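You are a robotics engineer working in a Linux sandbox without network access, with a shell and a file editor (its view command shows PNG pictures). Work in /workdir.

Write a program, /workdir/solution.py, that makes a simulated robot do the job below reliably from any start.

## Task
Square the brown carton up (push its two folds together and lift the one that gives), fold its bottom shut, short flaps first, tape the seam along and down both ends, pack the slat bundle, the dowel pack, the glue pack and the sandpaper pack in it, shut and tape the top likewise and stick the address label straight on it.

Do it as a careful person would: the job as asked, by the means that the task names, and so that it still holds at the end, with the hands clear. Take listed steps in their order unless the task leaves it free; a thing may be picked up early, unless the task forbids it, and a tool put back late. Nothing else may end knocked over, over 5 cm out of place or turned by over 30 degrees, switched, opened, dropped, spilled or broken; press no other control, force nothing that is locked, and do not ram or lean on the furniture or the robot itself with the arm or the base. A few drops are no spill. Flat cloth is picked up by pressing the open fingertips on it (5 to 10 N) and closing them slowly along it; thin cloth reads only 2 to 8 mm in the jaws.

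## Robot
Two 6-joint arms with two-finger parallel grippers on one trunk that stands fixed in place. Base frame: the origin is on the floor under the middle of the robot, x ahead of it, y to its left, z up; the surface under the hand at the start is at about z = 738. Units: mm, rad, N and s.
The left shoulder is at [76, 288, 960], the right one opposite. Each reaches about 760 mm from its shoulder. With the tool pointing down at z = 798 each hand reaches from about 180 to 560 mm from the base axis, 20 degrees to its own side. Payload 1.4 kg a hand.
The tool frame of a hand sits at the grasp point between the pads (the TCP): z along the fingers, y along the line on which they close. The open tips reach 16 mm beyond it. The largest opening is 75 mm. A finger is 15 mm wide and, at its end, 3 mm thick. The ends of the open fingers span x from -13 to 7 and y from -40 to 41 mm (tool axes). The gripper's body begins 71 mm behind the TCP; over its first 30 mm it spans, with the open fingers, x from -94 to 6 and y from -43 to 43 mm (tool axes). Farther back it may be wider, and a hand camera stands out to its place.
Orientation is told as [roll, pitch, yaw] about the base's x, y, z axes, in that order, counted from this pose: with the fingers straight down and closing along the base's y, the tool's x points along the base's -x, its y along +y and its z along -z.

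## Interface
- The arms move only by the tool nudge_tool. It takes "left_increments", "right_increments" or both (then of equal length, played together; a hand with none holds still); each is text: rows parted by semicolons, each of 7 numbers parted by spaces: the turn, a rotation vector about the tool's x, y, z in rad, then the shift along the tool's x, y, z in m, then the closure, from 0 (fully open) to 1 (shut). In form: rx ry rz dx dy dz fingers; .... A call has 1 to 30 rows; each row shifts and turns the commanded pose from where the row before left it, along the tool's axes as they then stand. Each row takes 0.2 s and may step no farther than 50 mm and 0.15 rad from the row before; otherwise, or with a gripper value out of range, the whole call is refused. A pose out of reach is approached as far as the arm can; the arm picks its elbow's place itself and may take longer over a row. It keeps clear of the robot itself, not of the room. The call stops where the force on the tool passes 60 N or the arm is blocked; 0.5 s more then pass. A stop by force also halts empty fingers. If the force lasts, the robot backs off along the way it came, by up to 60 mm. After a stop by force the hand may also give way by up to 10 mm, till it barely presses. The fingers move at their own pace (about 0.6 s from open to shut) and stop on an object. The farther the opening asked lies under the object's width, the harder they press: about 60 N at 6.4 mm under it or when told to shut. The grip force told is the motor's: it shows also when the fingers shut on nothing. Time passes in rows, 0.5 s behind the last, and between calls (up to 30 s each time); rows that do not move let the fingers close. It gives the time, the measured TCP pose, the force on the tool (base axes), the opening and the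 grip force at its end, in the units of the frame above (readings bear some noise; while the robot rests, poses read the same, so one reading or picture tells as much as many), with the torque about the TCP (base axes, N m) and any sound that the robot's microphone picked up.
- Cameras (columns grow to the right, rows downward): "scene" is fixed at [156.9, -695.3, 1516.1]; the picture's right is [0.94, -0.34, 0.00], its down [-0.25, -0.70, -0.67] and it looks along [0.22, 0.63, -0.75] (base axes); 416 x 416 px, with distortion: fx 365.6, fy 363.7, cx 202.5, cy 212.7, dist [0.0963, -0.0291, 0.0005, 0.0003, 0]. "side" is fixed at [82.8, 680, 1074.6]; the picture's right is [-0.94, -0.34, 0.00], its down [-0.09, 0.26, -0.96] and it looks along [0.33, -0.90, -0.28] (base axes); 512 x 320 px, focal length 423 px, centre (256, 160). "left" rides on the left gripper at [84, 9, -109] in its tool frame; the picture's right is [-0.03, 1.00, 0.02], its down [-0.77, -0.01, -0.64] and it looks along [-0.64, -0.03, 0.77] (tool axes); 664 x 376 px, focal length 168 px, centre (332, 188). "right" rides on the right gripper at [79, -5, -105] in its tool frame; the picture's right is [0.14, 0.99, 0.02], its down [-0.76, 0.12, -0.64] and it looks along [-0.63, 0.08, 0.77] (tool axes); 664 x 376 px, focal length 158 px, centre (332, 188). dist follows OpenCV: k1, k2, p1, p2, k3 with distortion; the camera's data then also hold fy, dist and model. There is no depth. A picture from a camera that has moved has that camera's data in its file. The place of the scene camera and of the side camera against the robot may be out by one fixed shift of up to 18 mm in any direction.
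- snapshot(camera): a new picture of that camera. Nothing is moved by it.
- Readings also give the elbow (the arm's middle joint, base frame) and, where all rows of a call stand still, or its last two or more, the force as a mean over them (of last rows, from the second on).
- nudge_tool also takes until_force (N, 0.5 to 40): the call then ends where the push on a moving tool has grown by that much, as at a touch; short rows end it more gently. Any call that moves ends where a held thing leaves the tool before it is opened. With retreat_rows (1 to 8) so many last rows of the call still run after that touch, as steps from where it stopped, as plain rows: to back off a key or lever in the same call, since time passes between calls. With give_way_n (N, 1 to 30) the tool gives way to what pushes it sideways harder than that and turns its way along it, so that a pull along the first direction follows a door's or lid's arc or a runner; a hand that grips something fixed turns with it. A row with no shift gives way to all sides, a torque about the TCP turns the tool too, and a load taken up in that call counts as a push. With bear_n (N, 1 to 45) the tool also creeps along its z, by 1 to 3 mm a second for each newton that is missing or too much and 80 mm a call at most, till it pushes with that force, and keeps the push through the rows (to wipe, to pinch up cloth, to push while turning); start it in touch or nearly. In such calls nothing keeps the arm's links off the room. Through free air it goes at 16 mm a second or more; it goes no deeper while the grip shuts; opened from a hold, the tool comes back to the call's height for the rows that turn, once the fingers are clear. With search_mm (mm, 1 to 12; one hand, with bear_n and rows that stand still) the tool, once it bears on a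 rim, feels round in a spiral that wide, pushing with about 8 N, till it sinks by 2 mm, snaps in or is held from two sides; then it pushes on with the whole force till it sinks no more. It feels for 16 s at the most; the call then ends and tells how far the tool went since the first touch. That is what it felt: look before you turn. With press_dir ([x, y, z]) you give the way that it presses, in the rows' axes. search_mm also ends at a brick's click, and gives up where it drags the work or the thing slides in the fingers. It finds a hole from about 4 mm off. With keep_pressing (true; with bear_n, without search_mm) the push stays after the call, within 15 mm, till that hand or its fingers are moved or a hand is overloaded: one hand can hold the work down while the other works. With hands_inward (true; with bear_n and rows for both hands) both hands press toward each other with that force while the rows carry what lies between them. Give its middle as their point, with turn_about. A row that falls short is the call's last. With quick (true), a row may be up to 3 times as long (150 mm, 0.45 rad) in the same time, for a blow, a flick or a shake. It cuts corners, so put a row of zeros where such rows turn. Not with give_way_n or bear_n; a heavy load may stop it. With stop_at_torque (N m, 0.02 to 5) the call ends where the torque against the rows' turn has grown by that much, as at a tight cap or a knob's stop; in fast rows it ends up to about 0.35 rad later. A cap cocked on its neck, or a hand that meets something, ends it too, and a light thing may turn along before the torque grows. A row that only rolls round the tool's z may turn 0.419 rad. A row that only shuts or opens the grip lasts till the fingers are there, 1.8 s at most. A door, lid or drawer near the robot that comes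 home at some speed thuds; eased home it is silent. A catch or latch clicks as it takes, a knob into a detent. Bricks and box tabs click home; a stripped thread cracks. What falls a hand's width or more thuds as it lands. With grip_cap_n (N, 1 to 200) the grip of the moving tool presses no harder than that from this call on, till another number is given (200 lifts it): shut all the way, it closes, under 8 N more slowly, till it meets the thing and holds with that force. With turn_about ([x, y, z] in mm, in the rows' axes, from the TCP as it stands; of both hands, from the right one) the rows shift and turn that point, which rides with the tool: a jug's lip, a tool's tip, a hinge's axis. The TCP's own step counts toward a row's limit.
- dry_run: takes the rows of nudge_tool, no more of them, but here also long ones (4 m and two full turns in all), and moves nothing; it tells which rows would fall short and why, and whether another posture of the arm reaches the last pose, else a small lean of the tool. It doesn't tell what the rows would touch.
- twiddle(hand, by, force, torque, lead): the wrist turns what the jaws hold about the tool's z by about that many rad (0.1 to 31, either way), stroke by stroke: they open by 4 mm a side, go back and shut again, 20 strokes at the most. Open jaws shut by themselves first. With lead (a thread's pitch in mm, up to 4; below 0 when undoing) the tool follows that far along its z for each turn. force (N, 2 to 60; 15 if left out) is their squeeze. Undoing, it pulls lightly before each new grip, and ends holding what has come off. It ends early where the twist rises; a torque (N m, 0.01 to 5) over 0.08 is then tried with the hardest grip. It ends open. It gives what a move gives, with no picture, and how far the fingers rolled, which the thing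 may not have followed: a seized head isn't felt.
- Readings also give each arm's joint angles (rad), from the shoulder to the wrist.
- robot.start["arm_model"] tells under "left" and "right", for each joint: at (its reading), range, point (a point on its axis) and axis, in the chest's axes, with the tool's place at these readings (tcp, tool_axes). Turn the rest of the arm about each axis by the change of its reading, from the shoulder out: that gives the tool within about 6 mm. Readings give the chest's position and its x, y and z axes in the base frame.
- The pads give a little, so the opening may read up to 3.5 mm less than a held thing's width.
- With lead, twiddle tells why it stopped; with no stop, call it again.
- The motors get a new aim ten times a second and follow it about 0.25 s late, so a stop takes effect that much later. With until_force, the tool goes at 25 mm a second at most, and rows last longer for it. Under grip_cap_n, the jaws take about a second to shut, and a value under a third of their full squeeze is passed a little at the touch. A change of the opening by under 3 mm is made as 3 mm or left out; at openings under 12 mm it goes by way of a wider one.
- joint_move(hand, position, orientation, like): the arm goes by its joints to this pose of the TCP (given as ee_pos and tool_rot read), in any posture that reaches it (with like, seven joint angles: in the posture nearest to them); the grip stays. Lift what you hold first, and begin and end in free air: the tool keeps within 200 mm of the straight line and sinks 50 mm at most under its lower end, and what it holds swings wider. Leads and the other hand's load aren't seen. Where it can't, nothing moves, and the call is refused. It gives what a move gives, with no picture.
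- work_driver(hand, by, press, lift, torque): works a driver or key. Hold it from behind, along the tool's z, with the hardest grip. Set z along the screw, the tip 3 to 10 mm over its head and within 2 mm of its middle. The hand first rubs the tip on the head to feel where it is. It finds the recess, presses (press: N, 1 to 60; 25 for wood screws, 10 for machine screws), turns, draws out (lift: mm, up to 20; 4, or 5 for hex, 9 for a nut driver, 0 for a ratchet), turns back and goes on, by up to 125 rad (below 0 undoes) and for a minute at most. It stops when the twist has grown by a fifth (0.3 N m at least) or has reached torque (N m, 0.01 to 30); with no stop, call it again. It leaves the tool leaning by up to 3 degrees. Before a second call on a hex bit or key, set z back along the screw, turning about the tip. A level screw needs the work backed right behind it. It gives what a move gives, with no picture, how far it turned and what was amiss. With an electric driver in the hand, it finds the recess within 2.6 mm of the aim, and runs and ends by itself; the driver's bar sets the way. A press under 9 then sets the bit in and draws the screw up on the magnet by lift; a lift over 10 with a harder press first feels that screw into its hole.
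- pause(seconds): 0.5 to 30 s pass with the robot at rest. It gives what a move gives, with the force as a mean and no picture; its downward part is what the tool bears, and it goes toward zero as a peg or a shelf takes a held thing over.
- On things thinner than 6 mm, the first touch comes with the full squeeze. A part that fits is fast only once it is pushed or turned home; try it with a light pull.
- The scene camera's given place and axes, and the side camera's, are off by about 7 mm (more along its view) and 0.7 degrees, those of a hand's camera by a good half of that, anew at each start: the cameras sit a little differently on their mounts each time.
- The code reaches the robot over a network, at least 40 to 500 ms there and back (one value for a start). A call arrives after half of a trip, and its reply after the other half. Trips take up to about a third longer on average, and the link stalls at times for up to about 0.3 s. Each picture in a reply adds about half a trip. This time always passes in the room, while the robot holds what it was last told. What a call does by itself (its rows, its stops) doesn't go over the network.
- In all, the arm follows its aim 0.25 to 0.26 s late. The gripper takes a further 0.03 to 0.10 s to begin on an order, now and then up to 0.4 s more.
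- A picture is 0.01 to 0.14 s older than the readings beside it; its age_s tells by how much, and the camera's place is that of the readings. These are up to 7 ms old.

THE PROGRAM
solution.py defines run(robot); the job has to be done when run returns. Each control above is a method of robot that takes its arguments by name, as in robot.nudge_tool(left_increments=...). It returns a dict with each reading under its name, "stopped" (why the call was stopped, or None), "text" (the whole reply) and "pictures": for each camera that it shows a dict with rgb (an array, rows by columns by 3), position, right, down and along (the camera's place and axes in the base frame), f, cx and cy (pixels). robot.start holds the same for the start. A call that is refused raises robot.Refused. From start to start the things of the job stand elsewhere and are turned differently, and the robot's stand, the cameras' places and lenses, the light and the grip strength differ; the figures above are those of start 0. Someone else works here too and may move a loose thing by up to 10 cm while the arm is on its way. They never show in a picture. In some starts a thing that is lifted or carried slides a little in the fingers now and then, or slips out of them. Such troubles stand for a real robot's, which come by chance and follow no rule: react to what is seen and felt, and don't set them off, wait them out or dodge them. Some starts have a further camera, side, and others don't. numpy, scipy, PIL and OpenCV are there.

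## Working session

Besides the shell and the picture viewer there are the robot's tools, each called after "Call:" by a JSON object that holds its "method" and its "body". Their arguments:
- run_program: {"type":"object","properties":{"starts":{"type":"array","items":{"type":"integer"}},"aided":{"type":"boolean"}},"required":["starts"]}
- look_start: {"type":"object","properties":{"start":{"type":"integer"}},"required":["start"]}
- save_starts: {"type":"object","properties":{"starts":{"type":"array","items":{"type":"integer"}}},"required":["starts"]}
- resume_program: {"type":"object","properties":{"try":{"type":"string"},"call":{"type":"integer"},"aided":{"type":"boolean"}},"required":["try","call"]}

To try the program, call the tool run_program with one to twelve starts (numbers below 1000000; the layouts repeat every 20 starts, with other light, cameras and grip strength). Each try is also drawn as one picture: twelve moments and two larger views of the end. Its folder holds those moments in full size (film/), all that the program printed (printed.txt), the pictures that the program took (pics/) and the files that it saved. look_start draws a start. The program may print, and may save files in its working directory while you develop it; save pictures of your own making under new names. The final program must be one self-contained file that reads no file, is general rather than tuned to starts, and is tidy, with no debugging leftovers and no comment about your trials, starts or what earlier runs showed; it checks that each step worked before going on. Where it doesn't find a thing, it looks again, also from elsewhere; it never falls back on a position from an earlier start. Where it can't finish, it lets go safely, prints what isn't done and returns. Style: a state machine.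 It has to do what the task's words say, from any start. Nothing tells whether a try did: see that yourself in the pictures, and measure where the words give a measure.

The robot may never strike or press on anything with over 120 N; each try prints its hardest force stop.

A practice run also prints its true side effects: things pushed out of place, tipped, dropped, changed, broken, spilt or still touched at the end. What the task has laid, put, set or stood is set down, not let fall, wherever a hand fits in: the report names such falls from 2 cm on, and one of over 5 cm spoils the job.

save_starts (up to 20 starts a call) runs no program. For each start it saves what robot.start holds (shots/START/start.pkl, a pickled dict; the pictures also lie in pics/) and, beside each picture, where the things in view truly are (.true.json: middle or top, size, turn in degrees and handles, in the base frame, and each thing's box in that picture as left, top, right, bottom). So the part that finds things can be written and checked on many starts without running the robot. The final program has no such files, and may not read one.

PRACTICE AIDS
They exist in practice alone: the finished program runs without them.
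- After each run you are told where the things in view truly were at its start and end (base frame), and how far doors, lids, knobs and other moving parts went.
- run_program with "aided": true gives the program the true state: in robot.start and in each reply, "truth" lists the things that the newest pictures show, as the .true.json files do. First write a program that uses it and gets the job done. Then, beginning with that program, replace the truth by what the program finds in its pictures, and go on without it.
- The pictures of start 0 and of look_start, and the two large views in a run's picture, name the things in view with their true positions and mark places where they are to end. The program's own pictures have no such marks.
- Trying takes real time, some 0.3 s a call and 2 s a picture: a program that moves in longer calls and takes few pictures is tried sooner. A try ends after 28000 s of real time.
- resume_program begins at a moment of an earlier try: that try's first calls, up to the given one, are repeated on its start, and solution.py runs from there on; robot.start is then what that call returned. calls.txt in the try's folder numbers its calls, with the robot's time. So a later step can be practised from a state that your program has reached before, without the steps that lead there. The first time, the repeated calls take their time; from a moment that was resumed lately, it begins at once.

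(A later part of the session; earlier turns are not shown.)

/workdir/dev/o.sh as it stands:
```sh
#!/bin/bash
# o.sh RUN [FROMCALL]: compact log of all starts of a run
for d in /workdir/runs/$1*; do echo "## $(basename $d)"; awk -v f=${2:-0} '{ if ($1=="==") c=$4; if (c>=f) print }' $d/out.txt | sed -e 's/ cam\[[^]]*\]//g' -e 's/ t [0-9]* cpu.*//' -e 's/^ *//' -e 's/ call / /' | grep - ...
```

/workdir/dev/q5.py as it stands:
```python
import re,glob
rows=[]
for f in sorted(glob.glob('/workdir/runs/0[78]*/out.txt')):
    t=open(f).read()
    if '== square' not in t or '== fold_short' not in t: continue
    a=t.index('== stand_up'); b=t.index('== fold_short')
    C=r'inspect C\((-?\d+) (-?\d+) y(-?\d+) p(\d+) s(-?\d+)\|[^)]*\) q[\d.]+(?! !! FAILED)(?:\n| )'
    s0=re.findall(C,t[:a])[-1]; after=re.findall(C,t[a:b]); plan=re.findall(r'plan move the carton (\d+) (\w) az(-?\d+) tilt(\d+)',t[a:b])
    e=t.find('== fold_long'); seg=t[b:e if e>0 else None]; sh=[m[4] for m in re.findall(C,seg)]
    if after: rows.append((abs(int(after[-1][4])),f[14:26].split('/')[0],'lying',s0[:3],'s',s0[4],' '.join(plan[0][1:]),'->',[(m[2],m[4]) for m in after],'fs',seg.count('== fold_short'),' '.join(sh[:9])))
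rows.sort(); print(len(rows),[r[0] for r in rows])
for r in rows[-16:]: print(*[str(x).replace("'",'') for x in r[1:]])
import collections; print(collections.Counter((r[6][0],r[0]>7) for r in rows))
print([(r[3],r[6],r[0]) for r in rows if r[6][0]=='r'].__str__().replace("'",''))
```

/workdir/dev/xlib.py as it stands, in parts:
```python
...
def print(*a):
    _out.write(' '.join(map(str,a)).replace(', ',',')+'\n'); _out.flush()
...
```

```bash
cd /workdir/dev; sed -n '645,$p' job.py
```

```text
            return self.fold_long
        top, eyes = top_of(self.carton), []
        way, aside = np.meshgrid((10, 30, 50, 70, 90, 110, 138, 158), (-10, -5, 0, 5, 10, -50, -42, 42, 50))
        seen = taped = np.zeros(way.shape[1], bool)
        while len(eyes) < 3 and not taped.all():
            self.take_view("right", apply(top, (100, 0, -15)), (230, 340), unlike=eyes, facing=top[:3, 0])
            view = self.arms.look("right")
            pixels = view.project(apply(top, np.stack([np.minimum(way, 124), aside, np.minimum(124 - way, 0)], -1)))
            redness, shown = view.colours(pixels) @ (1, 0, -1), view.shows(pixels).all(0)
            seen, taped = seen | shown, taped | shown & (np.median(redness[:5], 0) - np.median(redness[5:], 0) > 0.18)
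            eyes.append(view.pose[:3, 3])
            LOG("   tape", 100 * (np.median(redness[:5], 0) - np.median(redness[5:], 0)), "unseen", (~shown).sum(), apply(inverse(top), eyes[-1]), "BARE" * int((seen & ~taped).any()))
        bare = seen & ~taped
        self.visits["strip", self.strips] += 1
        if bare.any() and self.visits["strip", self.strips] < 4:
            return self.ready_gun
        if bare.any():
            print("Not done: a strip of tape has a gap.")
        self.strips += 1
        return {2: self.tip_over, 4: self.return_gun}.get(self.strips, self.turn_round)

    def turn_round(self):
        """Turns the shut carton, stroke by stroke, till its other end is on the right."""
        goal = self.places["work"] @ about(2, math.pi)
        if apart(self.carton.place(), goal) < 35:
            self.carton = self.last_seen = self.carton.moved(self.carton.place() @ about(2, math.pi))
            return self.ready_gun
        left = wrap(yaw_of(goal) - self.carton.yaw)
        self.slide_carton(goal @ about(2, left / math.ceil(abs(left) / rad(100) + 1e-6) - left))
        return self.turn_round

    def return_gun(self):
        gun = self.things["tape gun"]
        self.examine(gun)
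        if apart(gun.pose, gun.home) < 35:
            return self.take_label
        if side_of(gun.pose):
            self.right_gun()
        else:
            self.shift_gun(shifted(gun.home @ about(2, np.radians((0, -6, 6))), vec((0, 0, 0), (-12, 0, 0))[:, None]).reshape(-1, 4, 4))
        return self.return_gun

    # ------------------------------------------------------------ turning over and packing
    def tip_over(self):
        """Lifts the carton by its ends, off its middle, between the pads of the lower fingers, so that it swings onto its side."""
        arms, place, facing = self.arms, self.carton.place(), self.places["facing"]
        if self.carton.other_flaps:
            return self.stand_up
        if apart(place, facing) > 35:
            self.slide_carton(facing)
            return self.tip_over
        point = lambda h, out, ahead, up: apply(place, (-SIDE[h] * (124 + out), ahead, up))
        lying = lambda: Carton(0, 0, self.floor, 0, SQUARE, other_flaps=SQUARE).moved(place @ placed(0, -12, 0))
        inward, options = {h: SIDE[h] * place[:3, 0] for h in HANDS}, {}
        for h in HANDS:
            (askew, across, _), upright = (inward[h] @ TURNS).T, TURNS[:, 2, 1]
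            fitting = (np.abs(askew) < 0.4) & (np.abs(upright) > 0.68) & (np.sign(upright) * across > 0.62) & (TURNS[:, 2, 2] < 0)
            turns = TURNS[fitting]
            options[h] = Options(tips_at([point(h, *step) for step in TIPPING], turns, lower_pad(turns)), WIDEST, touching=3,
                                 liking=-30 * np.abs(np.abs(askew[fitting]) - 0.12))
        scenes = [self.scene()] * 2 + [self.around()] * 3 + [self.around() + lying().boxes()] * 2
        turns = {h: options[h].poses[way, 0, :3, :3] for h, way in self.plan(options, scenes, "turn the carton over").items()}
        LOG("   pads", *[100 * inward[h] @ turns[h] for h in HANDS])
        poses = lambda steps, force=0.0: {h: [self.touching(h, turns[h], point(h, *step), force * inward[h], lower_pad(turns[h])) for step in steps]
                                          for h in HANDS}
        span = lambda: -sum(apply(arms.pose(h), lower_pad(turns[h])) @ inward[h] for h in HANDS)
        for hand in HANDS:
            arms.grip(hand, WIDEST)
        self.go({h: path[0] for h, path in poses(TIPPING[:1]).items()})
        self.glance()
        place = self.carton.place()
        arms.move(poses(TIPPING[:2]), step=10)
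        arms.move(poses(TIPPING[1:2], 7.5), step=8)
        length, self.carton = span(), lying()
        arms.move(poses(TIPPING[2:3], 7.5), step=4)
        PEEK(self, "scene"); LOG("   span", length, span())
        if span() < length - 10:
            raise Trouble("the carton has slipped out")
        arms.move(poses(TIPPING[3:6], 7.5), step=5)
        arms.move(poses(TIPPING[5:]), step=8)
        self.inspect()
        return self.tip_over

    def slot_for(self, pack):
        """Two rows of two layers, the flat packs below."""
        layer, row = divmod(PACKS.index(pack.name), 2)
        below = 2 * self.things[PACKS[row]].half[2] * layer
        return self.carton.place() @ placed(0, (-32, 31)[row], 9 + below + pack.half[2])

    def pack(self):
        waiting = [self.things[name] for name in PACKS if self.things[name] not in self.packed]
        if not waiting:
            return self.fold_short
        pack = waiting[0]
        grips, liking = pack_grips(pack)
        play = min(106 - pack.half[0], 22)
        ends = np.array([placed(along, 0, abs(tilt) / 3) @ about(0, rad(tilt)) @ about(2, end)
                         for along in (0, -play, play) for tilt in range(-12, 13, 4) for end in (0, math.pi)])
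        liking = liking - 25 * np.abs(ends[:, 1:2, 2])
        rise = 2 * TOP + FLAP + 20 + pack.half[0] / 4 + pack.half[2] - (self.slot_for(pack)[2, 3] - self.floor)
        options, scenes = self.carry_options(pack, grips, liking, self.slot_for(pack) @ ends, rise), [self.scene(pack)] * 4
        hand = self.handiest(options, scenes)
        if rate(hand, options[hand], scenes).max() < ENOUGH and self.shift_pack(pack):
            return self.pack
        end, grip = divmod(self.plan({hand: options[hand]}, scenes, f"pack the {pack.name}")[hand], len(grips))
        self.pick(pack, hand, grips[grip], 55)
        over = lambda: above(hand, self.slot_for(pack) @ ends[end] @ self.held[hand][1], rise)
        self.go({hand: over()})
        self.glance()
        self.arms.move({hand: over()})
        self.put_down(hand, self.slot_for(pack) @ ends[end], rise)
        self.packed.append(pack)
        if len(waiting) == 1:
            self.inspect()
        return self.pack

    # ------------------------------------------------------------ labelling
    def plan_laying(self, carton, grips, ease=math.inf):
        """How well the label can be laid on the carton and pressed down, with the best of these grips and the best spot for that."""
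        scene, plans = self.around() + carton.boxes(), []
        for spot in LABEL_SPOTS:
            over, last = top_of(carton) @ spot @ LAYING[[0, -1], None] @ grips
            scores = np.minimum(ease, rate("right", Options(np.stack([over, last, drawn_out(last)], 1), 14), [scene] * 3))
            scores += (scores >= ENOUGH) * 9 * (1 - np.abs(grips[:, 1, 2]))
            pinning = choose(pinning_options(top_of(carton) @ spot, last[scores.argmax()]), [scene] * 5)[0]
            plans.append((scores.max() + 3 * min(pinning - 22, 0), grips[scores.argmax()], spot))
        return max(plans, key=lambda plan: plan[0])

    def see_label(self, views, near):
        """The pose of the label where it lies on the carton, or None."""
        guesses = [near @ placed(x, y, 2, rad(yaw)) for x in (0, -22, 22) for y in (0, -16, 16) for yaw in (0, -12, 12)]
        rows = [BENT_LABEL.settle((*T[:3, 3], yaw_of(T), 0, 0, 0.2), (12, 12, 3, 0.2, 0.1, 0.05, 0.3), views, (4.5, 3, 2, 1.4, 1)) for T in guesses]
        total, seen = BENT_LABEL.evidence(rows, views, 3.0)
        fit, (x, y, _, yaw, *_) = max(zip(total / (seen + 30), rows), key=lambda found: found[0])
        LOG("   label", xyy(inverse(near) @ placed(x, y, 0, yaw)), "q%.2f" % fit, TRUE_LABEL(self, near, views))
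        return placed(x, y, top_of(self.carton)[2, 3], yaw) if fit > 0.28 else None

    def take_label(self):
        """Turns the carton so that the label can be laid on it, and takes the label off its feeder by the free end."""
        arms, label = self.arms, self.things["label"]
        self.examine(label)
        taking = lambda grips: np.stack([drawn_out(label.pose @ LABEL[0] @ grips), label.pose @ LABEL[0] @ grips], -3)
        scenes = [self.scene(label) + [Solid(label.pose @ FEEDER[0], FEEDER[1])]] * 2
        ease = rate("right", Options(taking(LABEL_GRIPS), 14), scenes)
        turned = [self.carton] + [self.carton.moved(self.places["work"] @ about(2, rad(angle))) for angle in (0, -30, -55, -80, -100)]
        plans = [(*self.plan_laying(carton, LABEL_GRIPS, ease), carton) for carton in turned]
        _, grip, _, carton = max(plans, key=lambda plan: plan[0] + 4 * (plan is plans[0]))
        LOG("   label", np.array([plan[0] for plan in plans]), "fingers", 100 * grip[:3, 2])
        if carton is not self.carton:
            self.slide_carton(carton.place())
            return self.take_label
        self.plan({"right": Options(taking(grip[None]), 14)}, scenes, "take the label")
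        arms.grip("right", 30)
        self.go({"right": taking(grip)[0]})
        arms.move({"right": taking(grip)}, step=10)
        arms.grip("right", 0)
        PEEK(self, "right")
        arms.move({"right": shifted(taking(grip)[1], vec(10, 125)[:, None] * EZ)}, step=8)
        self.label_grip = grip
        return self.lay_label

    def lay_label(self):
        """Drags the hanging label flat onto a long flap, and sets it straight while it is still in the fingers."""
        arms, grip, before = self.arms, self.label_grip, self.carton
        arms.grip("right", 0)
        arms.carried["right"] = np.c_[apply(inverse(grip), HANGING_LABEL), np.full(len(HANGING_LABEL), 12)]
        self.label_spot = self.plan_laying(self.carton, grip[None])[2]
        spot = lambda: top_of(self.carton) @ self.label_spot
        self.go({"right": spot() @ LAYING[0] @ grip})
        self.inspect()
        if apart(before.place(), self.carton.place()) > NEAR:
            return self.lay_label
        arms.move({"right": spot() @ LAYING @ grip}, step=6)
        arms.carried["right"] = NO_BALLS
        for _ in range(4):
            views = self.views_of(spot()[:3, 3], ["left"], (200, 300), [arms.look("right")])
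            self.see_carton(views)
            laid = self.see_label(views, spot())
            if laid is None:
                self.back_off("right")
                return self.take_label
            miss = inverse(spot()) @ laid
            if abs(yaw_of(miss)) < rad(1.5) and np.all(np.abs(miss[:2, 3]) < (14, 6)):
                break
            arms.move({"right": [blend(laid, spot(), s) @ inverse(laid) @ arms.aimed["right"] for s in (0.5, 1)]}, step=4, rows=2)
        return self.pin_label

    def pin_label(self):
        """The left fingertips pin the label while the right hand lets go of it."""
        arms, spot, holding = self.arms, top_of(self.carton) @ self.label_spot, self.arms.aimed["right"]
        turn_left = TURNS[self.plan(pinning_options(spot, holding), [self.scene()] * 5, "pin the label")["left"]]
        dab = lambda along, up, force=0: self.touching("left", turn_left, apply(spot, (along, 0, up)), -force * EZ)
        arms.grip("left", 0)
        arms.travel("left", dab(50, 70), self.scene())
        arms.move({"left": [dab(25, 30), dab(25, 0), dab(25, 0, 6)]}, step=10)
        PEEK(self, "right")
        arms.grip("right", 12)
        arms.move({"right": drawn_out(holding)}, step=5)
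        PEEK(self, "right")
        arms.move({"left": [dab(25, 0), dab(25, 30), dab(50, 70)]}, step=10)
        self.back_off("right")
        return self.press_label

    def press_label(self):
        """Presses the label down all over with the fingertips."""
        spot = top_of(self.carton) @ self.label_spot
        steps = [(x, y, up, force) for x, y in DABS for up, force in ((15, 0), (0, 0), (0, 6), (0, 6), (0, 0), (15, 0))] + [(0, 0, 70, 0)]
        options = Options(tips_at(apply(spot, [(0, 0, 70), (42, 22, 0), (42, -22, 0), (-42, 22, 0), (-42, -22, 0)]), TURNS), liking=-10 * TURNS[:, 2, 2])
        turn_left = TURNS[self.plan({"left": options}, [self.scene()] * 5, "press the label down")["left"]]
        dabs = [self.touching("left", turn_left, apply(spot, step[:3]), -step[3] * EZ) for step in steps]
        self.arms.grip("left", 0)
        self.go({"left": dabs[-1]})
        self.arms.move({"left": dabs}, step=10, rows=2)
        return self.check_label

    def check_label(self):
        """A label that isn't on the carton may have stuck to the finger, and is laid again."""
        views = self.views_of(top_of(self.carton)[:3, 3], HANDS)
        self.see_carton(views, 30, 8)
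        laid = self.see_label(views, top_of(self.carton) @ self.label_spot)
        if laid is None:
            return self.lay_label if self.visits["check_label"] < 3 else self.give_up
        self.label_stuck = True
        if abs(wrap(yaw_of(laid) - self.carton.yaw, math.pi)) > rad(5):
            print("Not done: the label isn't straight.")
        return self.withdraw

    # ------------------------------------------------------------ when a step hasn't worked, and at the end
    def let_go(self):
        """Puts down what the hands hold and draws them back."""
        arms = self.arms
        for hand in HANDS:
            if hand in self.held and not self.holds(hand):
                thing, grip = self.held[hand]
                fallen = arms.pose(hand) @ inverse(grip)
                thing.pose = placed(*fallen[:2, 3], thing.pose[2, 3], yaw_of(fallen))
                self.lost.append(thing)
                self.forget_load(hand)
            if hand not in self.held and arms.opening[hand] < 25 and arms.width(hand) > 1:
                arms.move({hand: arms.pose(hand)}, step=15)
                arms.grip(hand, min(arms.width(hand) + 25, WIDEST))
        for hand in HANDS:
            self.back_off(hand)
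        for hand, (thing, grip) in list(self.held.items()):
            self.go({hand: shifted(thing.pose @ grip, 60 * EZ)})
            self.put_down(hand, thing.pose)

    def has_fallen_in(self, pack):
        """A pack that was lost over the carton is in it, unless it is seen beside it."""
        over_carton = lambda margin: covered(pack.pose[:3, 3], [self.footprint(self.carton, margin)])
        return over_carton(25) and (not self.see_thing(pack, self.views_of(pack.pose[:3, 3], HANDS * 2), 250) or over_carton(0))

    def recover(self):
        """Lets go, looks how things stand now, and takes up the step that was broken off."""
        if not self.carton:
            return self.interrupted
        self.let_go()
        self.inspect()
        while self.lost:
            thing = self.lost[-1]
            if self.interrupted == self.pack and self.has_fallen_in(thing):
                self.packed.append(thing)
            else:
                self.examine(thing)
            self.lost.pop()
        if self.interrupted == self.pin_label:
            return self.press_label if self.arms.opening["right"] else self.lay_label
        return self.ready_gun if self.interrupted == self.tape else self.interrupted

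    def give_up(self):
        steps = (("squaring the carton", bool(self.carton) and abs(self.carton.shear) < rad(25)),
                 ("shutting and taping its bottom", self.strips >= 2), ("packing it", len(self.packed) == len(PACKS)),
                 ("shutting and taping its top", self.strips >= 4), ("sticking the label on", self.label_stuck))
        print("Not done:", ", ".join(name for name, done in steps if not done) or "the last check")
        if self.carton:
            with contextlib.suppress(Trouble):
                self.let_go()
            with contextlib.suppress(Trouble):
                self.withdraw()

    def withdraw(self):
        self.go({hand: tool_pose(hand, HOME) for hand in HANDS})

    def advance(self, state):
        """Runs a state and gives the next one; None at the end."""
        name = state.__name__
        self.visits[name] += 1
        if self.visits[name] > MOST_VISITS.get(name, 20) or self.setbacks[name] >= MOST_SETBACKS:
            return self.give_up
        try:
            following = state()
        except (Trouble, ValueError, IndexError) as trouble:
            print(f"{name.replace('_', ' ')}: {trouble}")
            TROUBLE(self, name, trouble)
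            self.setbacks[name] += 0.3 if isinstance(trouble, Moved) else 1
            if state != self.recover:
                self.interrupted = state
                self.mishaps += [] if isinstance(trouble, Moved) else [dict(self.arms.aimed)]
            return self.recover
        self.setbacks[name] = 0
        if state == self.interrupted:
            self.mishaps = []
        return following


def run(robot):
    job = Job(robot)
    state = job.survey
    while state:
        state = job.advance(state)
```

```bash
cd /workdir/dev; ./o.sh 087_start147 60 | cut -c1-190 | head -70; python3 q5.py 2>/dev/null | tail -30 | cut -c1-160
```

```text
## 087_start147
part 1.17 0.54 
part 1.35 1.33 
== lay_out 97
97 plan push it along 28 l az0 tilt10 r az144 tilt20
114 inspect C(379 -1 y-99 p90 s87|0 1 -1 -1) q0.64
== square 114
144 inspect C(384 31 y-98 p90 s38|1 1 -2 -1) q0.54
159 inspect C(395 92 y-99 p90 s0|1 1 1 0) q0.64
== square 159
== stand_up 159
159 plan move the carton 31 r az54 tilt77
174 inspect C(342 58 y-85 p0 s-1|3 -2 1 2) q0.11 !! FAILED !! true C(423 -2 y-115 p0 s18|0 -5 0 1) 
178 inspect C(424 -3 y-116 p0 s17|2 -5 4 0) q0.37
== stand_up 178
178 plan move the carton 29 r az64 tilt30
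191 inspect C(404 0 y-81 p0 s18|1 -4 -2 3) q0.59
== stand_up 191
192 plan move the carton 29 l az-87 tilt30
205 inspect C(381 -13 y-66 p0 s25|2 -8 -2 4) q0.69
== stand_up 205
== fold_short 205
206 plan crease a flap 21 r az-2 tilt45
222 inspect C(400 -6 y-75 p0 s15|23 -11 -3 3) q0.67
== stand_up 222
223 plan move the carton 30 l az-81 tilt30
236 inspect C(384 -9 y-64 p0 s17|23 -11 -1 3) q0.67
== stand_up 236
== fold_short 236
238 plan crease a flap 17 r az7 tilt45
254 inspect C(384 -10 y-67 p0 s15|23 -10 16 -3) q0.75
== stand_up 254
== fold_short 254
254 plan fold the flaps 27 l az-65 tilt50 r az58 tilt60
push 33 F2.0 -> 31 r56 slid 0
push 48 F3.2 -> 46 r53 slid 0
push 63 F4.2 -> 70 r42 slid 0
push 87 F3.9 -> 84 r42 slid 0
push 101 F5.3 -> 89 r43 slid 0
push 102 F7.7 -> 88 r44 slid 0
push 102 F10.4 -> 90 r43 slid 0
push 102 F12.0 -> 89 r44 slid 0
push 102 F12.0 -> 89 r44 slid 0
276 inspect C(335 -40 y-44 p0 s14|21 1 64 -4) q0.67 !! true C(336 -41 y-44 p0 s15|22 -8 15 -2) 
== stand_up 276
276 plan move the carton 29 l az-43 tilt30
289 inspect C(377 -31 y-65 p0 s4|21 -8 80 -2) q0.62 !! true C(378 -31 y-65 p0 s5|22 -6 15 -1) 
== stand_up 289
== fold_short 289
289 plan fold the flaps 27 l az-26 tilt30 r az65 tilt50
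push 38 F2.0 -> 34 r57 slid 1
push 51 F3.5 -> 48 r57 slid 0
push 65 F4.6 -> 57 r57 slid 0
push 74 F6.6 -> 61 r58 slid 0
push 78 F9.2 -> 63 r58 slid 0
push 80 F12.0 -> 63 r58 slid 0
push 80 F12.0 -> 64 r58 slid 0
push 81 F12.0 -> 64 r58 slid 0
push 81 F12.0 -> 65 r58 slid 0
310 inspect C(378 -36 y-64 p0 s5|40 -10 16 -1) q0.78
== stand_up 310
== fold_short 310
310 plan fold the flaps 27 l az-65 tilt50 r az58 tilt60
push 33 F2.0 -> 27 r55 slid 0
push 44 F3.7 -> 37 r43 slid 0
push 54 F5.4 -> 55 r31 slid 1
push 72 F6.1 -> 97 r19 slid 4
325 inspect C(342 -68 y-45 p0 s14|38 -10 57 -10) q0.65 !! true C(339 -70 y-44 p0 s14|39 -9 16 -2) 
== stand_up 325
326 plan move the carton 29 l az-54 tilt46
55 [0, 0, 0, 1, 1, 2, 2, 2, 2, 2, 3, 3, 3, 3, 4, 4, 4, 4, 5, 5, 5, 5, 6, 7, 7, 8, 8, 8, 9, 9, 9, 9, 10, 10, 11, 11, 11, 11, 12, 12, 12, 12, 12, 13, 13, 13, 13, 
083_start131 lying (377, 77, -91) s -1 l -35 64 -> [(-67, 12)] fs 6 11 5 7 2 3 3
083_start133 lying (304, 180, -88) s 0 r 65 76 -> [(-81, 11), (-65, -14), (-63, -17), (-65, 4), (-65, 12)] fs 6 10 6 2 1 1
087_start149 lying (378, 76, -90) s -0 l -34 65 -> [(-66, 12)] fs 6 11 7 7 2 2 2 2
087_start154 lying (373, 84, -89) s 0 l -32 67 -> [(-65, 12)] fs 6 12 3 4 1 2 2
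073_start111 lying (377, 84, -89) s -0 l -32 65 -> [(-66, 13)] fs 5 12 12 12 12
073_start112 lying (386, 77, -92) s -0 l -36 65 -> [(-75, 10), (-66, 13)] fs 6 11 5 9 2 2 2
083_start139 lying (379, 78, -91) s -1 l -35 66 -> [(-66, 13)] fs 6 11 6 8 2 2 2
083_start154 lying (381, 84, -90) s -0 l -33 67 -> [(-66, 13)] fs 6 12 3 4 1 2 2
070_start52 lying (391, 88, -91) s 0 l -34 66 -> [(-76, 7), (-63, 7), (-65, 14)] fs 6 12 4 5 1 -4 -2 0
070_start50 lying (382, 89, -89) s 2 l -33 65 -> [(-73, 11), (-67, 15)] fs 8 11 5 5 3 3 2 2 1 -2
070_start54 lying (374, 84, -89) s 0 l -33 66 -> [(-73, 14), (-66, 15)] fs 7 13 7 5 4 1 2 2
071_start95 lying (373, 89, -88) s -0 l -31 66 -> [(-73, 11), (-66, 15)] fs 6 14 7 11 2 2 2
087_start150 lying (377, 96, -90) s 1 l -33 66 -> [(-74, 11), (-66, 15)] fs 7 14 8 10 2 2 2 2 1
073_start117 lying (372, 90, -89) s 0 l -32 66 -> [(-73, 12), (-65, 17)] fs 6 13 6 5 2 3 2
087_start156 lying (386, 181, -86) s 0 r 67 77 -> [(-78, 8), (-66, -12), (-66, 9), (-66, 17)] fs 7 12 11 10 5 10 8 2 2 3
087_start147 lying (395, 92, -99) s 0 r 54 77 -> [(-116, 17), (-81, 18), (-66, 25)] fs 10 15 17 15 14 4 5 14 13 13
Counter({('l', True): 25, ('r', False): 21, ('r', True): 5, ('l', False): 4})
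[((392, 134, -91), r 62 76, 0), ((386, 90, -94), r 59 76, 0), ((384, 84, -96), r 57 76, 1), ((382, 78, -97), r 41 71, 1), ((398, 101, -98), r 40 71, 2), ((317, 
```

```bash
cd /workdir/dev; ./m.sh 087_start147 294 306 | cut -c1-220; cat m.sh; cat lv.py; cat q6.py; python3 q6.py 2>/dev/null | tail -25 | cut -c1-170
```

```text
295 l [327 84 176] e[3 3 7] F[-1 2 2] | r [426 -131 238] e[2 -1 -1] F[1 -1 0]
296 l [327 83 176] e[-3 14 1] F[-1 4 1] | r [421 -116 233] e[11 -7 3] F[0 -3 1]
297 l [328 81 175] e[-4 15 -1] F[-2 5 0] | r [418 -107 224] e[17 -8 9] F[1 -4 4]
298 l [328 81 175] e[-3 13 0] F[-1 4 1] | r [417 -101 217] e[22 -6 22] F[0 -4 6]
299 l [329 81 176] e[-1 13 1] F[-1 3 2] | r [418 -97 215] e[31 0 38] F[-1 -5 10]
300 l [330 81 176] e[-1 14 1] F[-1 3 3] | r [417 -96 213] e[40 6 52] F[-1 -4 12]
301 l [330 82 176] e[0 15 1] F[-1 4 3] | r [419 -95 213] e[51 12 67] F[0 -5 15]
302 l [330 82 176] e[0 15 1] F[0 3 2] | r [418 -95 212] e[51 12 65] F[0 -5 16]
303 l [331 82 177] e[1 14 2] F[-1 2 1] | r [419 -95 212] e[51 13 67] F[-1 -5 16]
304 l [331 82 177] e[1 14 1] F[-1 2 2] | r [419 -95 211] e[51 13 66] F[-1 -5 15]
306 l [319 105 175] e[5 -4 6] F[0 0 2] | r [421 -122 240] e[0 1 -3] F[-1 0 -1]
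#!/bin/bash
# m.sh RUNDIR FROM TO
awk -v a=$2 -v b=$3 '$1>=a && $1<=b' /workdir/runs/$1/moves.txt | sed -e 's/ w0//g' -e 's/-0\b/0/g'
"""lv.py RUN:CALL ...  crops of the looks at these calls"""
from lk import *
ims=[]; L={}
for a in sys.argv[1:]:
    r,c=a.split(':'); L.setdefault(r,looks(r)); l=[l for l in L[r] if l['call']==int(c)][0]; t=Carton(*(l['truth'] or l['prior']))
    for v in views(l)[-2:]: im=raw(v,400); cv2.putText(im,a[9:]+v.hand[0],(3,14),0,.45,(255,255,0),1); ims.append(im)
sheet(ims,3 if len(ims)%3==0 else 2)
import re,glob,numpy as np
R=[]
for f in sorted(glob.glob('/workdir/runs/0[78]*/out.txt')):
    t=open(f).read()
    for m in re.finditer(r'glance (C\([^)]*\))[^\n]*\n((?:     push [^\n]*\n)+)[^\n]*inspect (C\([^)]*\))([^\n]*)',t):
        P=np.array(re.findall(r'push (\d+) F([\d.]+) -> (-?\d+) r(\d+)',m[2]),float); R.append((f[14:26].split('/')[0],len(P),P[-1],P[:,3].min(),m[1],m[3],m[4]))
print(len(R),np.percentile([r[3] for r in R],[0,1,2,5,10,50]))
for r in R:
    if r[1]==9 and r[2][2]<r[2][0]-6 or r[3]<40 or 'true' in r[6]: print(r[0],r[1],r[2].tolist(),r[3],r[4][r[4].index(' s'):],r[5][r[5].index(' s'):],r[6][-22:] if 'true' in r[6] else '')
083_start139 9 [92.0, 12.0, 84.0, 55.0] 55.0  s-0|88 51 86 19)  s-1|93 50 86 52) 
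083_start141 9 [92.0, 12.0, 83.0, 54.0] 54.0  s0|86 21 86 50)  s-0|86 51 85 49) 
083_start142 9 [92.0, 12.0, 85.0, 63.0] 62.0  s2|93 34 98 41)  s1|93 54 98 42) 
083_start154 9 [88.0, 12.0, 71.0, 57.0] 57.0  s4|26 -12 25 -1)  s1|61 -11 25 -1) 
087_start123 9 [92.0, 12.0, 85.0, 59.0] 57.0  s3|92 34 97 43)  s2|93 54 97 41) 
087_start123 9 [92.0, 12.0, 84.0, 49.0] 48.0  s-0|83 22 84 19)  s-0|89 24 87 53) 
087_start140 9 [92.0, 12.0, 84.0, 61.0] 57.0  s3|92 24 96 42)  s2|92 54 96 41) 
087_start144 9 [92.0, 12.0, 85.0, 61.0] 57.0  s3|97 33 94 36)  s0|99 52 95 40) 
087_start144 9 [92.0, 12.0, 84.0, 56.0] 52.0  s2|99 53 95 34)  s1|98 52 95 53) 
087_start144 9 [92.0, 12.0, 82.0, 43.0] 42.0  s0|84 24 84 20)  s-0|82 23 88 52) 
087_start147 9 [102.0, 12.0, 89.0, 44.0] 42.0  s12|22 -10 16 0)  s14|21 1 64 -4) 4 p0 s15|22 -8 15 -2) 
087_start147 9 [81.0, 12.0, 65.0, 58.0] 57.0  s5|20 -9 75 -0)  s5|40 -10 16 -1) 
087_start147 4 [72.0, 6.1, 97.0, 19.0] 19.0  s4|40 -10 16 -0)  s14|38 -10 57 -10) 4 p0 s14|39 -9 16 -2) 
087_start147 9 [66.0, 12.0, 50.0, 62.0] 59.0  s16|37 -8 58 -7)  s13|47 -15 57 -1)  p0 s13|48 -11 16 -2) 
087_start147 9 [79.0, 12.0, 65.0, 28.0] 28.0  s13|40 -12 15 -3)  s14|39 -11 44 -3)  p0 s15|39 -10 17 -2) 
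087_start147 9 [102.0, 12.0, 91.0, 33.0] 29.0  s10|38 -11 16 -1)  s14|35 -4 62 -4)  p0 s15|37 -10 16 -2) 
087_start147 4 [77.0, 5.3, 97.0, 25.0] 25.0  s7|36 -11 17 1)  s7|36 -11 54 1) 36 -10 17 -2) TILT 10 
087_start148 9 [92.0, 12.0, 83.0, 53.0] 53.0  s0|86 41 86 18)  s-0|88 41 87 52) 
087_start148 9 [92.0, 12.0, 83.0, 57.0] 56.0  s1|88 40 86 49)  s-0|88 53 86 51) 
087_start150 9 [92.0, 12.0, 83.0, 67.0] 58.0  s-0|86 22 87 50)  s-1|87 52 87 50) 
087_start152 8 [92.0, 12.0, 87.0, 39.0] 39.0  s-0|83 19 82 21)  s-0|87 21 87 51) 
087_start152 9 [92.0, 12.0, 84.0, 61.0] 60.0  s-0|87 19 87 51)  s-0|91 51 85 51) 
087_start156 9 [75.0, 12.0, 58.0, 64.0] 60.0  s12|23 -7 24 1)  s8|32 -10 24 2) 
087_start156 9 [92.0, 12.0, 82.0, 55.0] 54.0  s2|88 33 86 41)  s1|91 54 87 40) 
087_start158 9 [92.0, 12.0, 83.0, 61.0] 54.0  s-0|86 21 85 50)  s-0|84 51 86 50) 
```

```bash
cd /workdir/dev; ./m.sh 087_start147 258 270 | cut -c1-220; echo; ./m.sh 087_start147 313 322 | cut -c1-220; ./o.sh 087_start147 325 | cut -c1-150 | grep -v push | head -30; grep -n glance ../runs/087_start147/out.txt | sed -n '8,14p' | cut -c1-140
```

```text
258 l [334 113 245] e[-1 1 -1] F[0 0 -1]
261 l [335 91 243] e[0 1 2] F[0 0 -1] | r [429 -128 169] e[1 1 0] F[1 0 1]
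262 l [335 76 233] e[-1 7 -3] F[-1 1 0] | r [427 -127 168] e[4 -5 -3] F[0 -1 -1]
263 l [335 66 223] e[1 8 1] F[-1 3 0] | r [427 -126 169] e[5 -6 -2] F[0 -2 0]
264 l [332 62 200] e[1 10 0] F[0 2 1] | r [427 -126 169] e[4 -5 -2] F[1 -1 0]
265 l [331 59 191] e[1 6 22] F[-7 11 14] | r [428 -128 168] e[2 -1 -1] F[0 0 0]
266 l [330 58 187] e[7 -5 43] F[-12 14 21] | r [428 -129 168] e[2 -2 -1] F[0 0 0]
267 l [330 57 187] e[18 -18 59] F[-13 15 26] | r [429 -129 168] e[2 -2 -1] F[0 -1 0]
268 l [328 57 186] e[30 -30 72] F[-10 14 26] | r [429 -129 168] e[2 -2 -1] F[1 -1 0]
269 l [329 56 187] e[38 -38 80] F[-11 13 29] | r [429 -129 168] e[2 -2 -1] F[0 0 -1]
270 l [328 56 187] e[37 -38 80] F[-11 13 29] | r [429 -129 168] e[2 -2 -1] F[0 -1 1]

315 l [328 64 240] e[-2 2 0] F[0 0 0] | r [431 -153 168] e[0 0 -1] F[1 -1 0]
316 l [333 53 234] e[-3 11 -4] F[-1 3 1] | r [430 -151 167] e[6 -5 -2] F[0 -1 0]
317 l [333 49 219] e[-4 16 -7] F[-2 4 1] | r [431 -153 167] e[10 -11 -3] F[0 -2 1]
318 l [330 48 202] e[-4 18 -6] F[-2 5 1] | r [432 -154 167] e[12 -13 -2] F[1 -2 0]
319 l [325 48 182] e[-5 17 4] F[-5 7 7] | r [433 -156 167] e[10 -11 -2] F[2 -2 0]
321 l [334 53 240] e[-1 2 -3] F[0 0 -1] | r [442 -181 168] e[1 0 -1] F[-2 0 1]
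322 l [364 111 250] e[-2 -1 2] F[1 -1 0]
## 087_start147
== stand_up 325
326 plan move the carton 29 l az-54 tilt46
TROUBLE 330 stand_up the carton has moved 29 pinch>glance
== recover 330
336 inspect C(355 -57 y-46 p0 s13|39 -13 55 -2) q0.65 !! true C(353 -56 y-46 p0 s13|39 -8 16 -2) 
== stand_up 336
336 plan move the carton 29 l az-54 tilt61
348 inspect C(371 -13 y-65 p0 s13|39 -15 59 -1) q0.70 !! true C(370 -12 y-65 p0 s13|39 -8 16 -1) 
== stand_up 348
== fold_short 348
348 plan fold the flaps 27 l az-26 tilt30 r az82 tilt50
369 inspect C(355 -24 y-60 p0 s13|47 -15 57 -1) q0.71 !! true C(357 -23 y-61 p0 s13|48 -11 16 -2) 
== stand_up 369
370 plan move the carton 29 l az-69 tilt61
383 inspect C(380 -21 y-57 p0 s9|40 -11 50 -1) q0.78 !! true C(380 -22 y-56 p0 s10|40 -9 16 -1) 
== stand_up 383
== fold_short 383
383 plan fold the flaps 27 l az-26 tilt30 r az82 tilt50
== recover 388
394 inspect C(370 -27 y-50 p0 s14|40 -12 16 -2) q0.74
== fold_short 394
394 plan fold the flaps 27 l az-77 tilt30 r az58 tilt60
414 inspect C(351 -56 y-36 p0 s14|39 -11 44 -3) q0.62 !! true C(351 -57 y-36 p0 s15|39 -10 17 -2) 
== stand_up 414
415 plan move the carton 29 l az-42 tilt61
428 inspect C(374 5 y-63 p0 s11|39 -10 16 0) q0.69
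== stand_up 428
== fold_short 428
428 plan fold the flaps 27 l az-65 tilt50 r az58 tilt60
57:   227 glance C(397 -7 y-76 p0 s14|24 -12 -2 3) q0.68
62:   242 glance C(385 -9 y-65 p0 s18|24 -10 0 2) q0.71
67:   260 glance C(380 -11 y-67 p0 s12|22 -10 16 0) q0.83
80:   280 glance C(336 -40 y-45 p0 s14|22 -2 66 -4) q0.44 !! true C(336 -41 y-44 p0 s15|22 -8 15 -2) 
85:   294 glance C(378 -34 y-65 p0 s5|20 -9 75 -0) q0.79 !! true C(378 -32 y-65 p0 s6|22 -6 20 -1) 
99:   314 glance C(378 -38 y-65 p0 s4|40 -10 16 -0) q0.82
107:   330 glance C(342 -68 y-45 p0 s14|38 -10 57 -10) q-0.17 !! FAILED !! true C(316 -95 y-45 p0 s14|39 -8 16 -2) TILT 16 
```

```bash
cd /workdir/dev; cat > q7.py <<'E'
import re,glob,numpy as np
from collections import defaultdict
R=defaultdict(list)
for f in sorted(glob.glob('/workdir/runs/0[789]*/out.txt')):
    t=open(f).read()
    for m in re.finditer(r'plan fold the flaps (\d+) (l az\S+ tilt\d+) (r az\S+ tilt\d+)\s*\n[^\n]*glance C\([^|]*s(-?\d+)\|([^)]*)\)[^\n]*\n((?:     push [^\n]*\n)+)[^\n]*inspect (C\([^)]*\))([^\n]*)',t):
        P=np.array(re.findall(r'push (\d+) F([\d.]+) -> (-?\d+) r(\d+)',m[6]),float); a=[int(x) for x in m[5].split()]
        if max(a[1],a[3])>10: continue
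        R[m[3] if a[0]<=a[2] else m[2]].append('%s:s%s/%d/%d/F%d'%(f[23:26].strip('/'),m[4],min(a[0],a[2]),P[-1,2],P[-1,1]) if P[-1,2]<94 or P[-1,1]>8 or P[-1,3]<40 else '.')
for k in sorted(R): print(k,len(R[k]),' '.join(x for x in R[k] if x!='.'))
E
python3 q7.py; grep -n "def gap_to_boxes" -A14 body.py; cat dbg.py | head -40
```

```text
57:def gap_to_boxes(balls, boxes, plenty=80.0):
58-    """Least distance of the balls from the boxes, for each posture."""
59-    gap, lowest = np.full(len(balls), plenty), (balls[..., 2] - balls[..., 3]).min(0)
60-    low, high = (balls[..., :3] - balls[..., 3:]).min((0, 1)), (balls[..., :3] + balls[..., 3:]).max((0, 1))
61-    for pose, half in boxes:
62-        extent = np.abs(pose[:3, :3]) @ half + plenty
63-        if (low < pose[:3, 3] + extent).all() and (high > pose[:3, 3] - extent).all():
64-            gap = np.minimum(gap, gap_to_box(balls[:, lowest < pose[2, 3] + extent[2]], pose, half).min(1))
65-    return gap
66-
67-
68-def gap_between(a, b):
69-    """Least distance between two sets of balls, for each posture."""
70-    squares = (a[..., :3] ** 2).sum(-1)[..., None] + (b[..., :3] ** 2).sum(-1)[:, None] - 2 * a[..., :3] @ b[..., :3].swapaxes(1, 2)
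71-    return ((np.sqrt(np.abs(squares)) - b[:, None, :, 3]).min(2) - a[..., 3]).min(1)
"""load a saved state: job=load(dir,call=None) with a Fake robot"""
import os; os.environ['OMP_NUM_THREADS']=os.environ['OPENBLAS_NUM_THREADS']='1'
import sys; sys.path.insert(0,'/workdir'); sys.path.insert(0,'/workdir/dev'); os.makedirs('/tmp/dbg',exist_ok=True); os.chdir('/tmp/dbg')
import solution as S, fake
from solution import *
S.FAKE=True; S.LOG=print
def load(d,call=None):
    lay=int(re.findall(r'\d+',str(d))[-1])%20
    d='/tmp/fake/%d'%d if isinstance(d,int) else '/workdir/runs/'+d
    st=pickle.load(open(d+'/states.pkl','rb')); d=pickle.loads(st[call or max(st)]); robot=fake.Fake(lay); r=Proxy(robot)
    r.start=d['arms']['reading']; job=Dev(r); a=job.arms; a.__dict__.update(d.pop('arms')); job.__dict__.update(d)
    job.things={n:Thing(n) for n in d['things']}
    for n,t in job.things.items(): t.__dict__.update(d['things'][n])
    job.packed=[job.things[n] for n in d['packed']]; job.carton=job.last_seen=Carton(*d['carton']); robot.T=dict(a.command); robot.start.update(a.reading); robot.job=job
    a.look=lambda h:type('V',(),dict(pose=a.pose(h)@CAMERA,hand=h))
    return job
```

```bash
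cd /workdir/dev; grep -n -A3 "plan fold" ../runs/087_start147/out.txt | head -5 | cat -A | cut -c1-140; sed -i 's/(l az\\S+ tilt\\d+) (r az\\S+ tilt\\d+)\\s\*\\n/(l az\\S+ tilt\\d+)[^r]*(r az\\S+ tilt\\d+)[^\\n]*\\n/' q7.py; python3 q7.py
```

```text
66:   254 plan fold the flaps 27 l az-65 tilt50 cam[-0 7 -7] r az58 tilt60 cam[-3 -4 -9]$
67-   260 glance C(380 -11 y-67 p0 s12|22 -10 16 0) q0.83$
68-     push 33 F2.0 -> 31 r56 slid 0$
69-     push 48 F3.2 -> 46 r53 slid 0$
--$
l az-26 tilt30 40 50:s6/21/126/F8 54:s7/23/69/F12 77:s7/24/100/F8 78:s-2/24/103/F8 94:s-1/26/106/F8 113:s4/19/97/F8 133:s-2/24/119/F9 142:s-1/24/110/F8 140:s-1/24/108/F8 150:s-2/23/107/F8
l az-51 tilt30 1 
l az-65 tilt50 26 95:s9/22/109/F11 117:s3/24/99/F8 118:s4/24/100/F8 119:s7/24/97/F8 131:s6/24/100/F8 147:s12/16/89/F12 147:s4/16/97/F6 147:s10/16/91/F12 147:s7/17/97/F5 150:s9/19/144/F10 154:s4/24/101/F8 156:s7/24/127/F12
l az-77 tilt30 3 147:s13/15/65/F12
l az-98 tilt50 1 154:s4/25/71/F12
l az0 tilt30 1 113:s3/21/113/F8
r az36 tilt20 1 
r az51 tilt30 3 
r az57 tilt40 1 
r az58 tilt60 16 52:s5/25/148/F10 86:s11/24/119/F12 112:s8/24/98/F8 133:s5/24/109/F12 139:s7/23/101/F8 142:s5/25/122/F10
r az64 tilt70 1 
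r az65 tilt50 12 82:s2/24/127/F12 117:s2/24/79/F12 118:s4/18/65/F12 147:s5/20/65/F12
r az72 tilt20 8 80:s-2/26/108/F8
r az76 tilt40 13 52:s-4/19/121/F9 118:s2/41/133/F12
r az77 tilt30 26 87:s-2/24/104/F8 119:s-2/25/106/F9 137:s-1/24/109/F8 142:s-1/25/110/F8 146:s-2/24/105/F9 148:s-2/24/108/F8
r az82 tilt50 27 47:s-2/23/119/F8 147:s16/37/50/F12 156:s12/23/58/F12
r az95 tilt40 20 113:s-2/22/106/F8
```

```bash
cd /workdir/dev; cp job.py job_087.bak; cp bench.py bench_087.bak; cp carton.py carton_087.bak; grep -n "plan_touch" *.py | grep -v "^clean"; cat ed.py; sed -n 1,200p arms.py
```

```text
bench.py:280:    def plan_touch(self, points, scenes, purpose, turns=None):
job.py:436:        turns = self.plan_touch({h: [self.flap_point(sides[h], step) for step in strokes[h]] for h in HANDS},
"""tiny edit helper"""
def sub(f,*pairs):
    s=open('/workdir/dev/'+f).read()
    for a,b in zip(pairs[::2],pairs[1::2]):
        assert s.count(a)==1,(f,s.count(a),a[:80])
        s=s.replace(a,b)
    open('/workdir/dev/'+f,'w').write(s)
def cut(f,a,b,new):
    """replace from the start of a up to the start of b (None = end of file)"""
    s=open('/workdir/dev/'+f).read(); assert s.count(a)==1,(f,s.count(a),a[:80]); i=s.index(a); j=s.index(b,i+1) if b else len(s)
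    open('/workdir/dev/'+f,'w').write(s[:i]+new+s[j:])


# ---------------------------------------------------------------- moving the arms
TIP = vec(-3, 0, 16)                    # the end of the shut fingers, in tool axes
CAMERA = frame((82, 0, -107), aim((-0.64, 0, 0.77), EY))
WIDEST = 75.0


class Trouble(Exception):
    """A step didn't work."""


class Moved(Trouble):
    """A thing has moved or slipped since the step was planned."""


class Arms:
    """Both arms. Poses are true ones: the errors of the motors' readings are taken out here."""

    def __init__(self, robot):
        self.robot, self.reading = robot, robot.start
        self.errors = {h: 0 * ERROR_SPREAD for h in HANDS}
        self.opening = {h: WIDEST for h in HANDS}
        self.carried = {h: NO_BALLS for h in HANDS}
        self.weight = {h: (0.0, TIP) for h in HANDS}
        self.command = {h: self.read_pose(h) for h in HANDS}
        self.aimed = {h: self.pose(h) for h in HANDS}
        self.rests = {h: math.inf for h in HANDS}

    def read_pose(self, hand):
        return frame(self.reading[hand + "_ee_pos"], Rotation.from_euler("xyz", self.reading[hand + "_tool_rot"]).as_matrix() @ DOWN)

    def read_joints(self, hand):
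        return np.delete(self.reading[hand + "_joint angles"], 2)

    def joints(self, hand):
        q = self.read_joints(hand)
        strain = np.clip(q - joints_for(hand, self.command[hand])[0], -0.5, 0.5)
        return q + sag(q) + self.errors[hand][:6] + JOINT_FLEX * JOINT_STIFFNESS * strain

    def pose(self, hand):
        return shifted(tool_pose(hand, self.joints(hand)), self.errors[hand][12:])

    def tip(self, hand):
        return apply(self.pose(hand), TIP)

    def width(self, hand):
        return self.reading[hand + "_gripper_width"]

    def force(self, hand):
        return vec(*self.reading[hand + "_force"])

    def balls(self, hand):
        return arm_balls(hand, self.joints(hand), self.width(hand), self.carried[hand]) + (*self.errors[hand][12:], 0)

    def motor_pose(self, hand, T):
        """What the motors are told so that the loaded arm comes to a true pose."""
        q = joints_for(hand, shifted(T, -self.errors[hand][12:]))[0]
        weight, centre = self.weight[hand]
        if weight:
            q = q + jacobian(hand, q, centre)[2] * weight * (1 / JOINT_STIFFNESS + JOINT_FLEX)
        return tool_pose(hand, within_limits(hand, q - sag(q) - self.errors[hand][:6]))

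    def move(self, paths, step=30.0, rows=1):
        """Moves the hands together through their poses, by at most step mm in a row."""
        paths = {h: np.reshape(path, (-1, 4, 4)) for h, path in paths.items()}
        tracks = {h: [self.command[h]] for h in paths}
        for i in range(max(map(len, paths.values()))):
            legs = {h: (tracks[h][-1], self.motor_pose(h, path[min(i, len(path) - 1)])) for h, path in paths.items()}
            changes = [inverse(A) @ B for A, B in legs.values()]
            n = math.ceil(max([rows] + [np.linalg.norm(D[:3, 3]) / step for D in changes]
                              + [np.linalg.norm(to_rotvec(D[:3, :3])) / 0.13 for D in changes]))
            for h, (A, B) in legs.items():
                tracks[h] += [blend(A, B, (k + 1) / n) for k in range(n)]
        self.aimed.update({h: path[-1] for h, path in paths.items()})
        for first in range(0, len(tracks[h]) - 1, 30):
            self.play({h: track[first:first + 31] for h, track in tracks.items()})

    def play(self, tracks, **settings):
        rows = {}
        for h, track in tracks.items():
            changes = [inverse(A) @ B for A, B in zip(track, track[1:])]
            rows[h + "_increments"] = ";".join(" ".join(f"{v:.7f}" for v in (
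                *to_rotvec(D[:3, :3]), *D[:3, 3] / 1000, 1 - self.opening[h] / WIDEST)) for D in changes)
        try:
            self.reading = self.robot.nudge_tool(**rows, **settings)
        except self.robot.Refused as refusal:
            raise Trouble(f"the move is refused: {refusal}") from refusal
        moving = any(track[0] is not track[-1] for track in tracks.values())
        stopped, short_row = self.reading["stopped"], moving and re.search(r"out of reach.*?(\d+)", self.reading["text"])
        for h, track in tracks.items():
            self.command[h] = track[:int(short_row[1]) + 1][-1] if short_row else self.read_pose(h) if stopped else track[-1]
        if stopped or short_row:
            for h in tracks:
                self.aimed[h], self.rests[h] = self.pose(h), 1
            raise (Moved if "left the tool" in str(stopped) else Trouble)(f"the move ended early: {stopped or 'out of reach'}")

    def settle(self, hand):
        """Moves the hand on by as much as the joints' friction has kept it from its aim."""
        self.move({hand: shifted(self.aimed[hand], np.clip(apply(self.aimed[hand], TIP) - self.tip(hand), -9, 9))}, rows=2)

    def grip(self, hand, opening, force=200):
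        if opening != self.opening[hand]:
            self.opening[hand] = opening
            self.play({hand: [self.command[hand]] * 3}, grip_cap_n=force)

    def wait(self, seconds):
        self.reading = self.robot.pause(seconds=seconds)

    def route(self, hand, goal, boxes, alone=False):
        """Poses that lead to a goal, clear of the boxes and of the other arm; None if there is no way."""
        other = self.balls(OTHER[hand])

        def gap(q):
            balls = arm_balls(hand, q, self.width(hand), self.carried[hand])
            return np.min([gap_to_self(hand, balls), gap_between(balls, other) + (1000 if alone else -10), gap_to_boxes(balls, boxes)], 0)

        ends = joints_for(hand, self.aimed[hand])[0], joints_for(hand, goal)[0]
        path = find_path(*ends, gap, 35.0) or find_path(*ends, gap, 20.0)
        if path is None:
            return None
        way = np.r_[0, np.cumsum(np.abs(np.diff(path, axis=0) * (1.4, 1.4, 1.2, 1, 1, 1)).max(1) + 1e-9)]
        shares = np.linspace(0, way[-1], int(way[-1] / 0.085) + 2)[1:]
        return [tool_pose(hand, q) for q in np.column_stack([np.interp(shares, way, angles) for angles in np.transpose(path)])]

    def travel(self, hand, goal, boxes):
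        """Goes through free air. After a move that ended early the command is in doubt, and the next places of rest tell it."""
        path = self.route(hand, goal, boxes)
        if not path:
            raise Trouble(f"the {hand} arm finds no free way")
        self.move({hand: path}, step=45)
        if self.rests[hand] < 15 and not self.weight[hand][0] and np.linalg.norm(self.force(hand)) < 4:
            self.rests[hand] += 0.7
            self.command[hand] = blend(self.command[hand], self.read_pose(hand), 1 / self.rests[hand])
            self.move({hand: goal})
        if np.linalg.norm(self.tip(hand) - apply(goal, TIP)) > 30:
            raise Trouble(f"the {hand} arm met something on its way")

    def look(self, hand):
        picture = self.robot.snapshot(camera=hand)["pictures"][hand]
        view = View(hand, picture, self.read_pose(hand), {h: self.joints(h) - self.errors[h][:6] for h in HANDS},
                    {h: self.width(h) for h in HANDS})
        return view.place(self.errors, self.carried)
```

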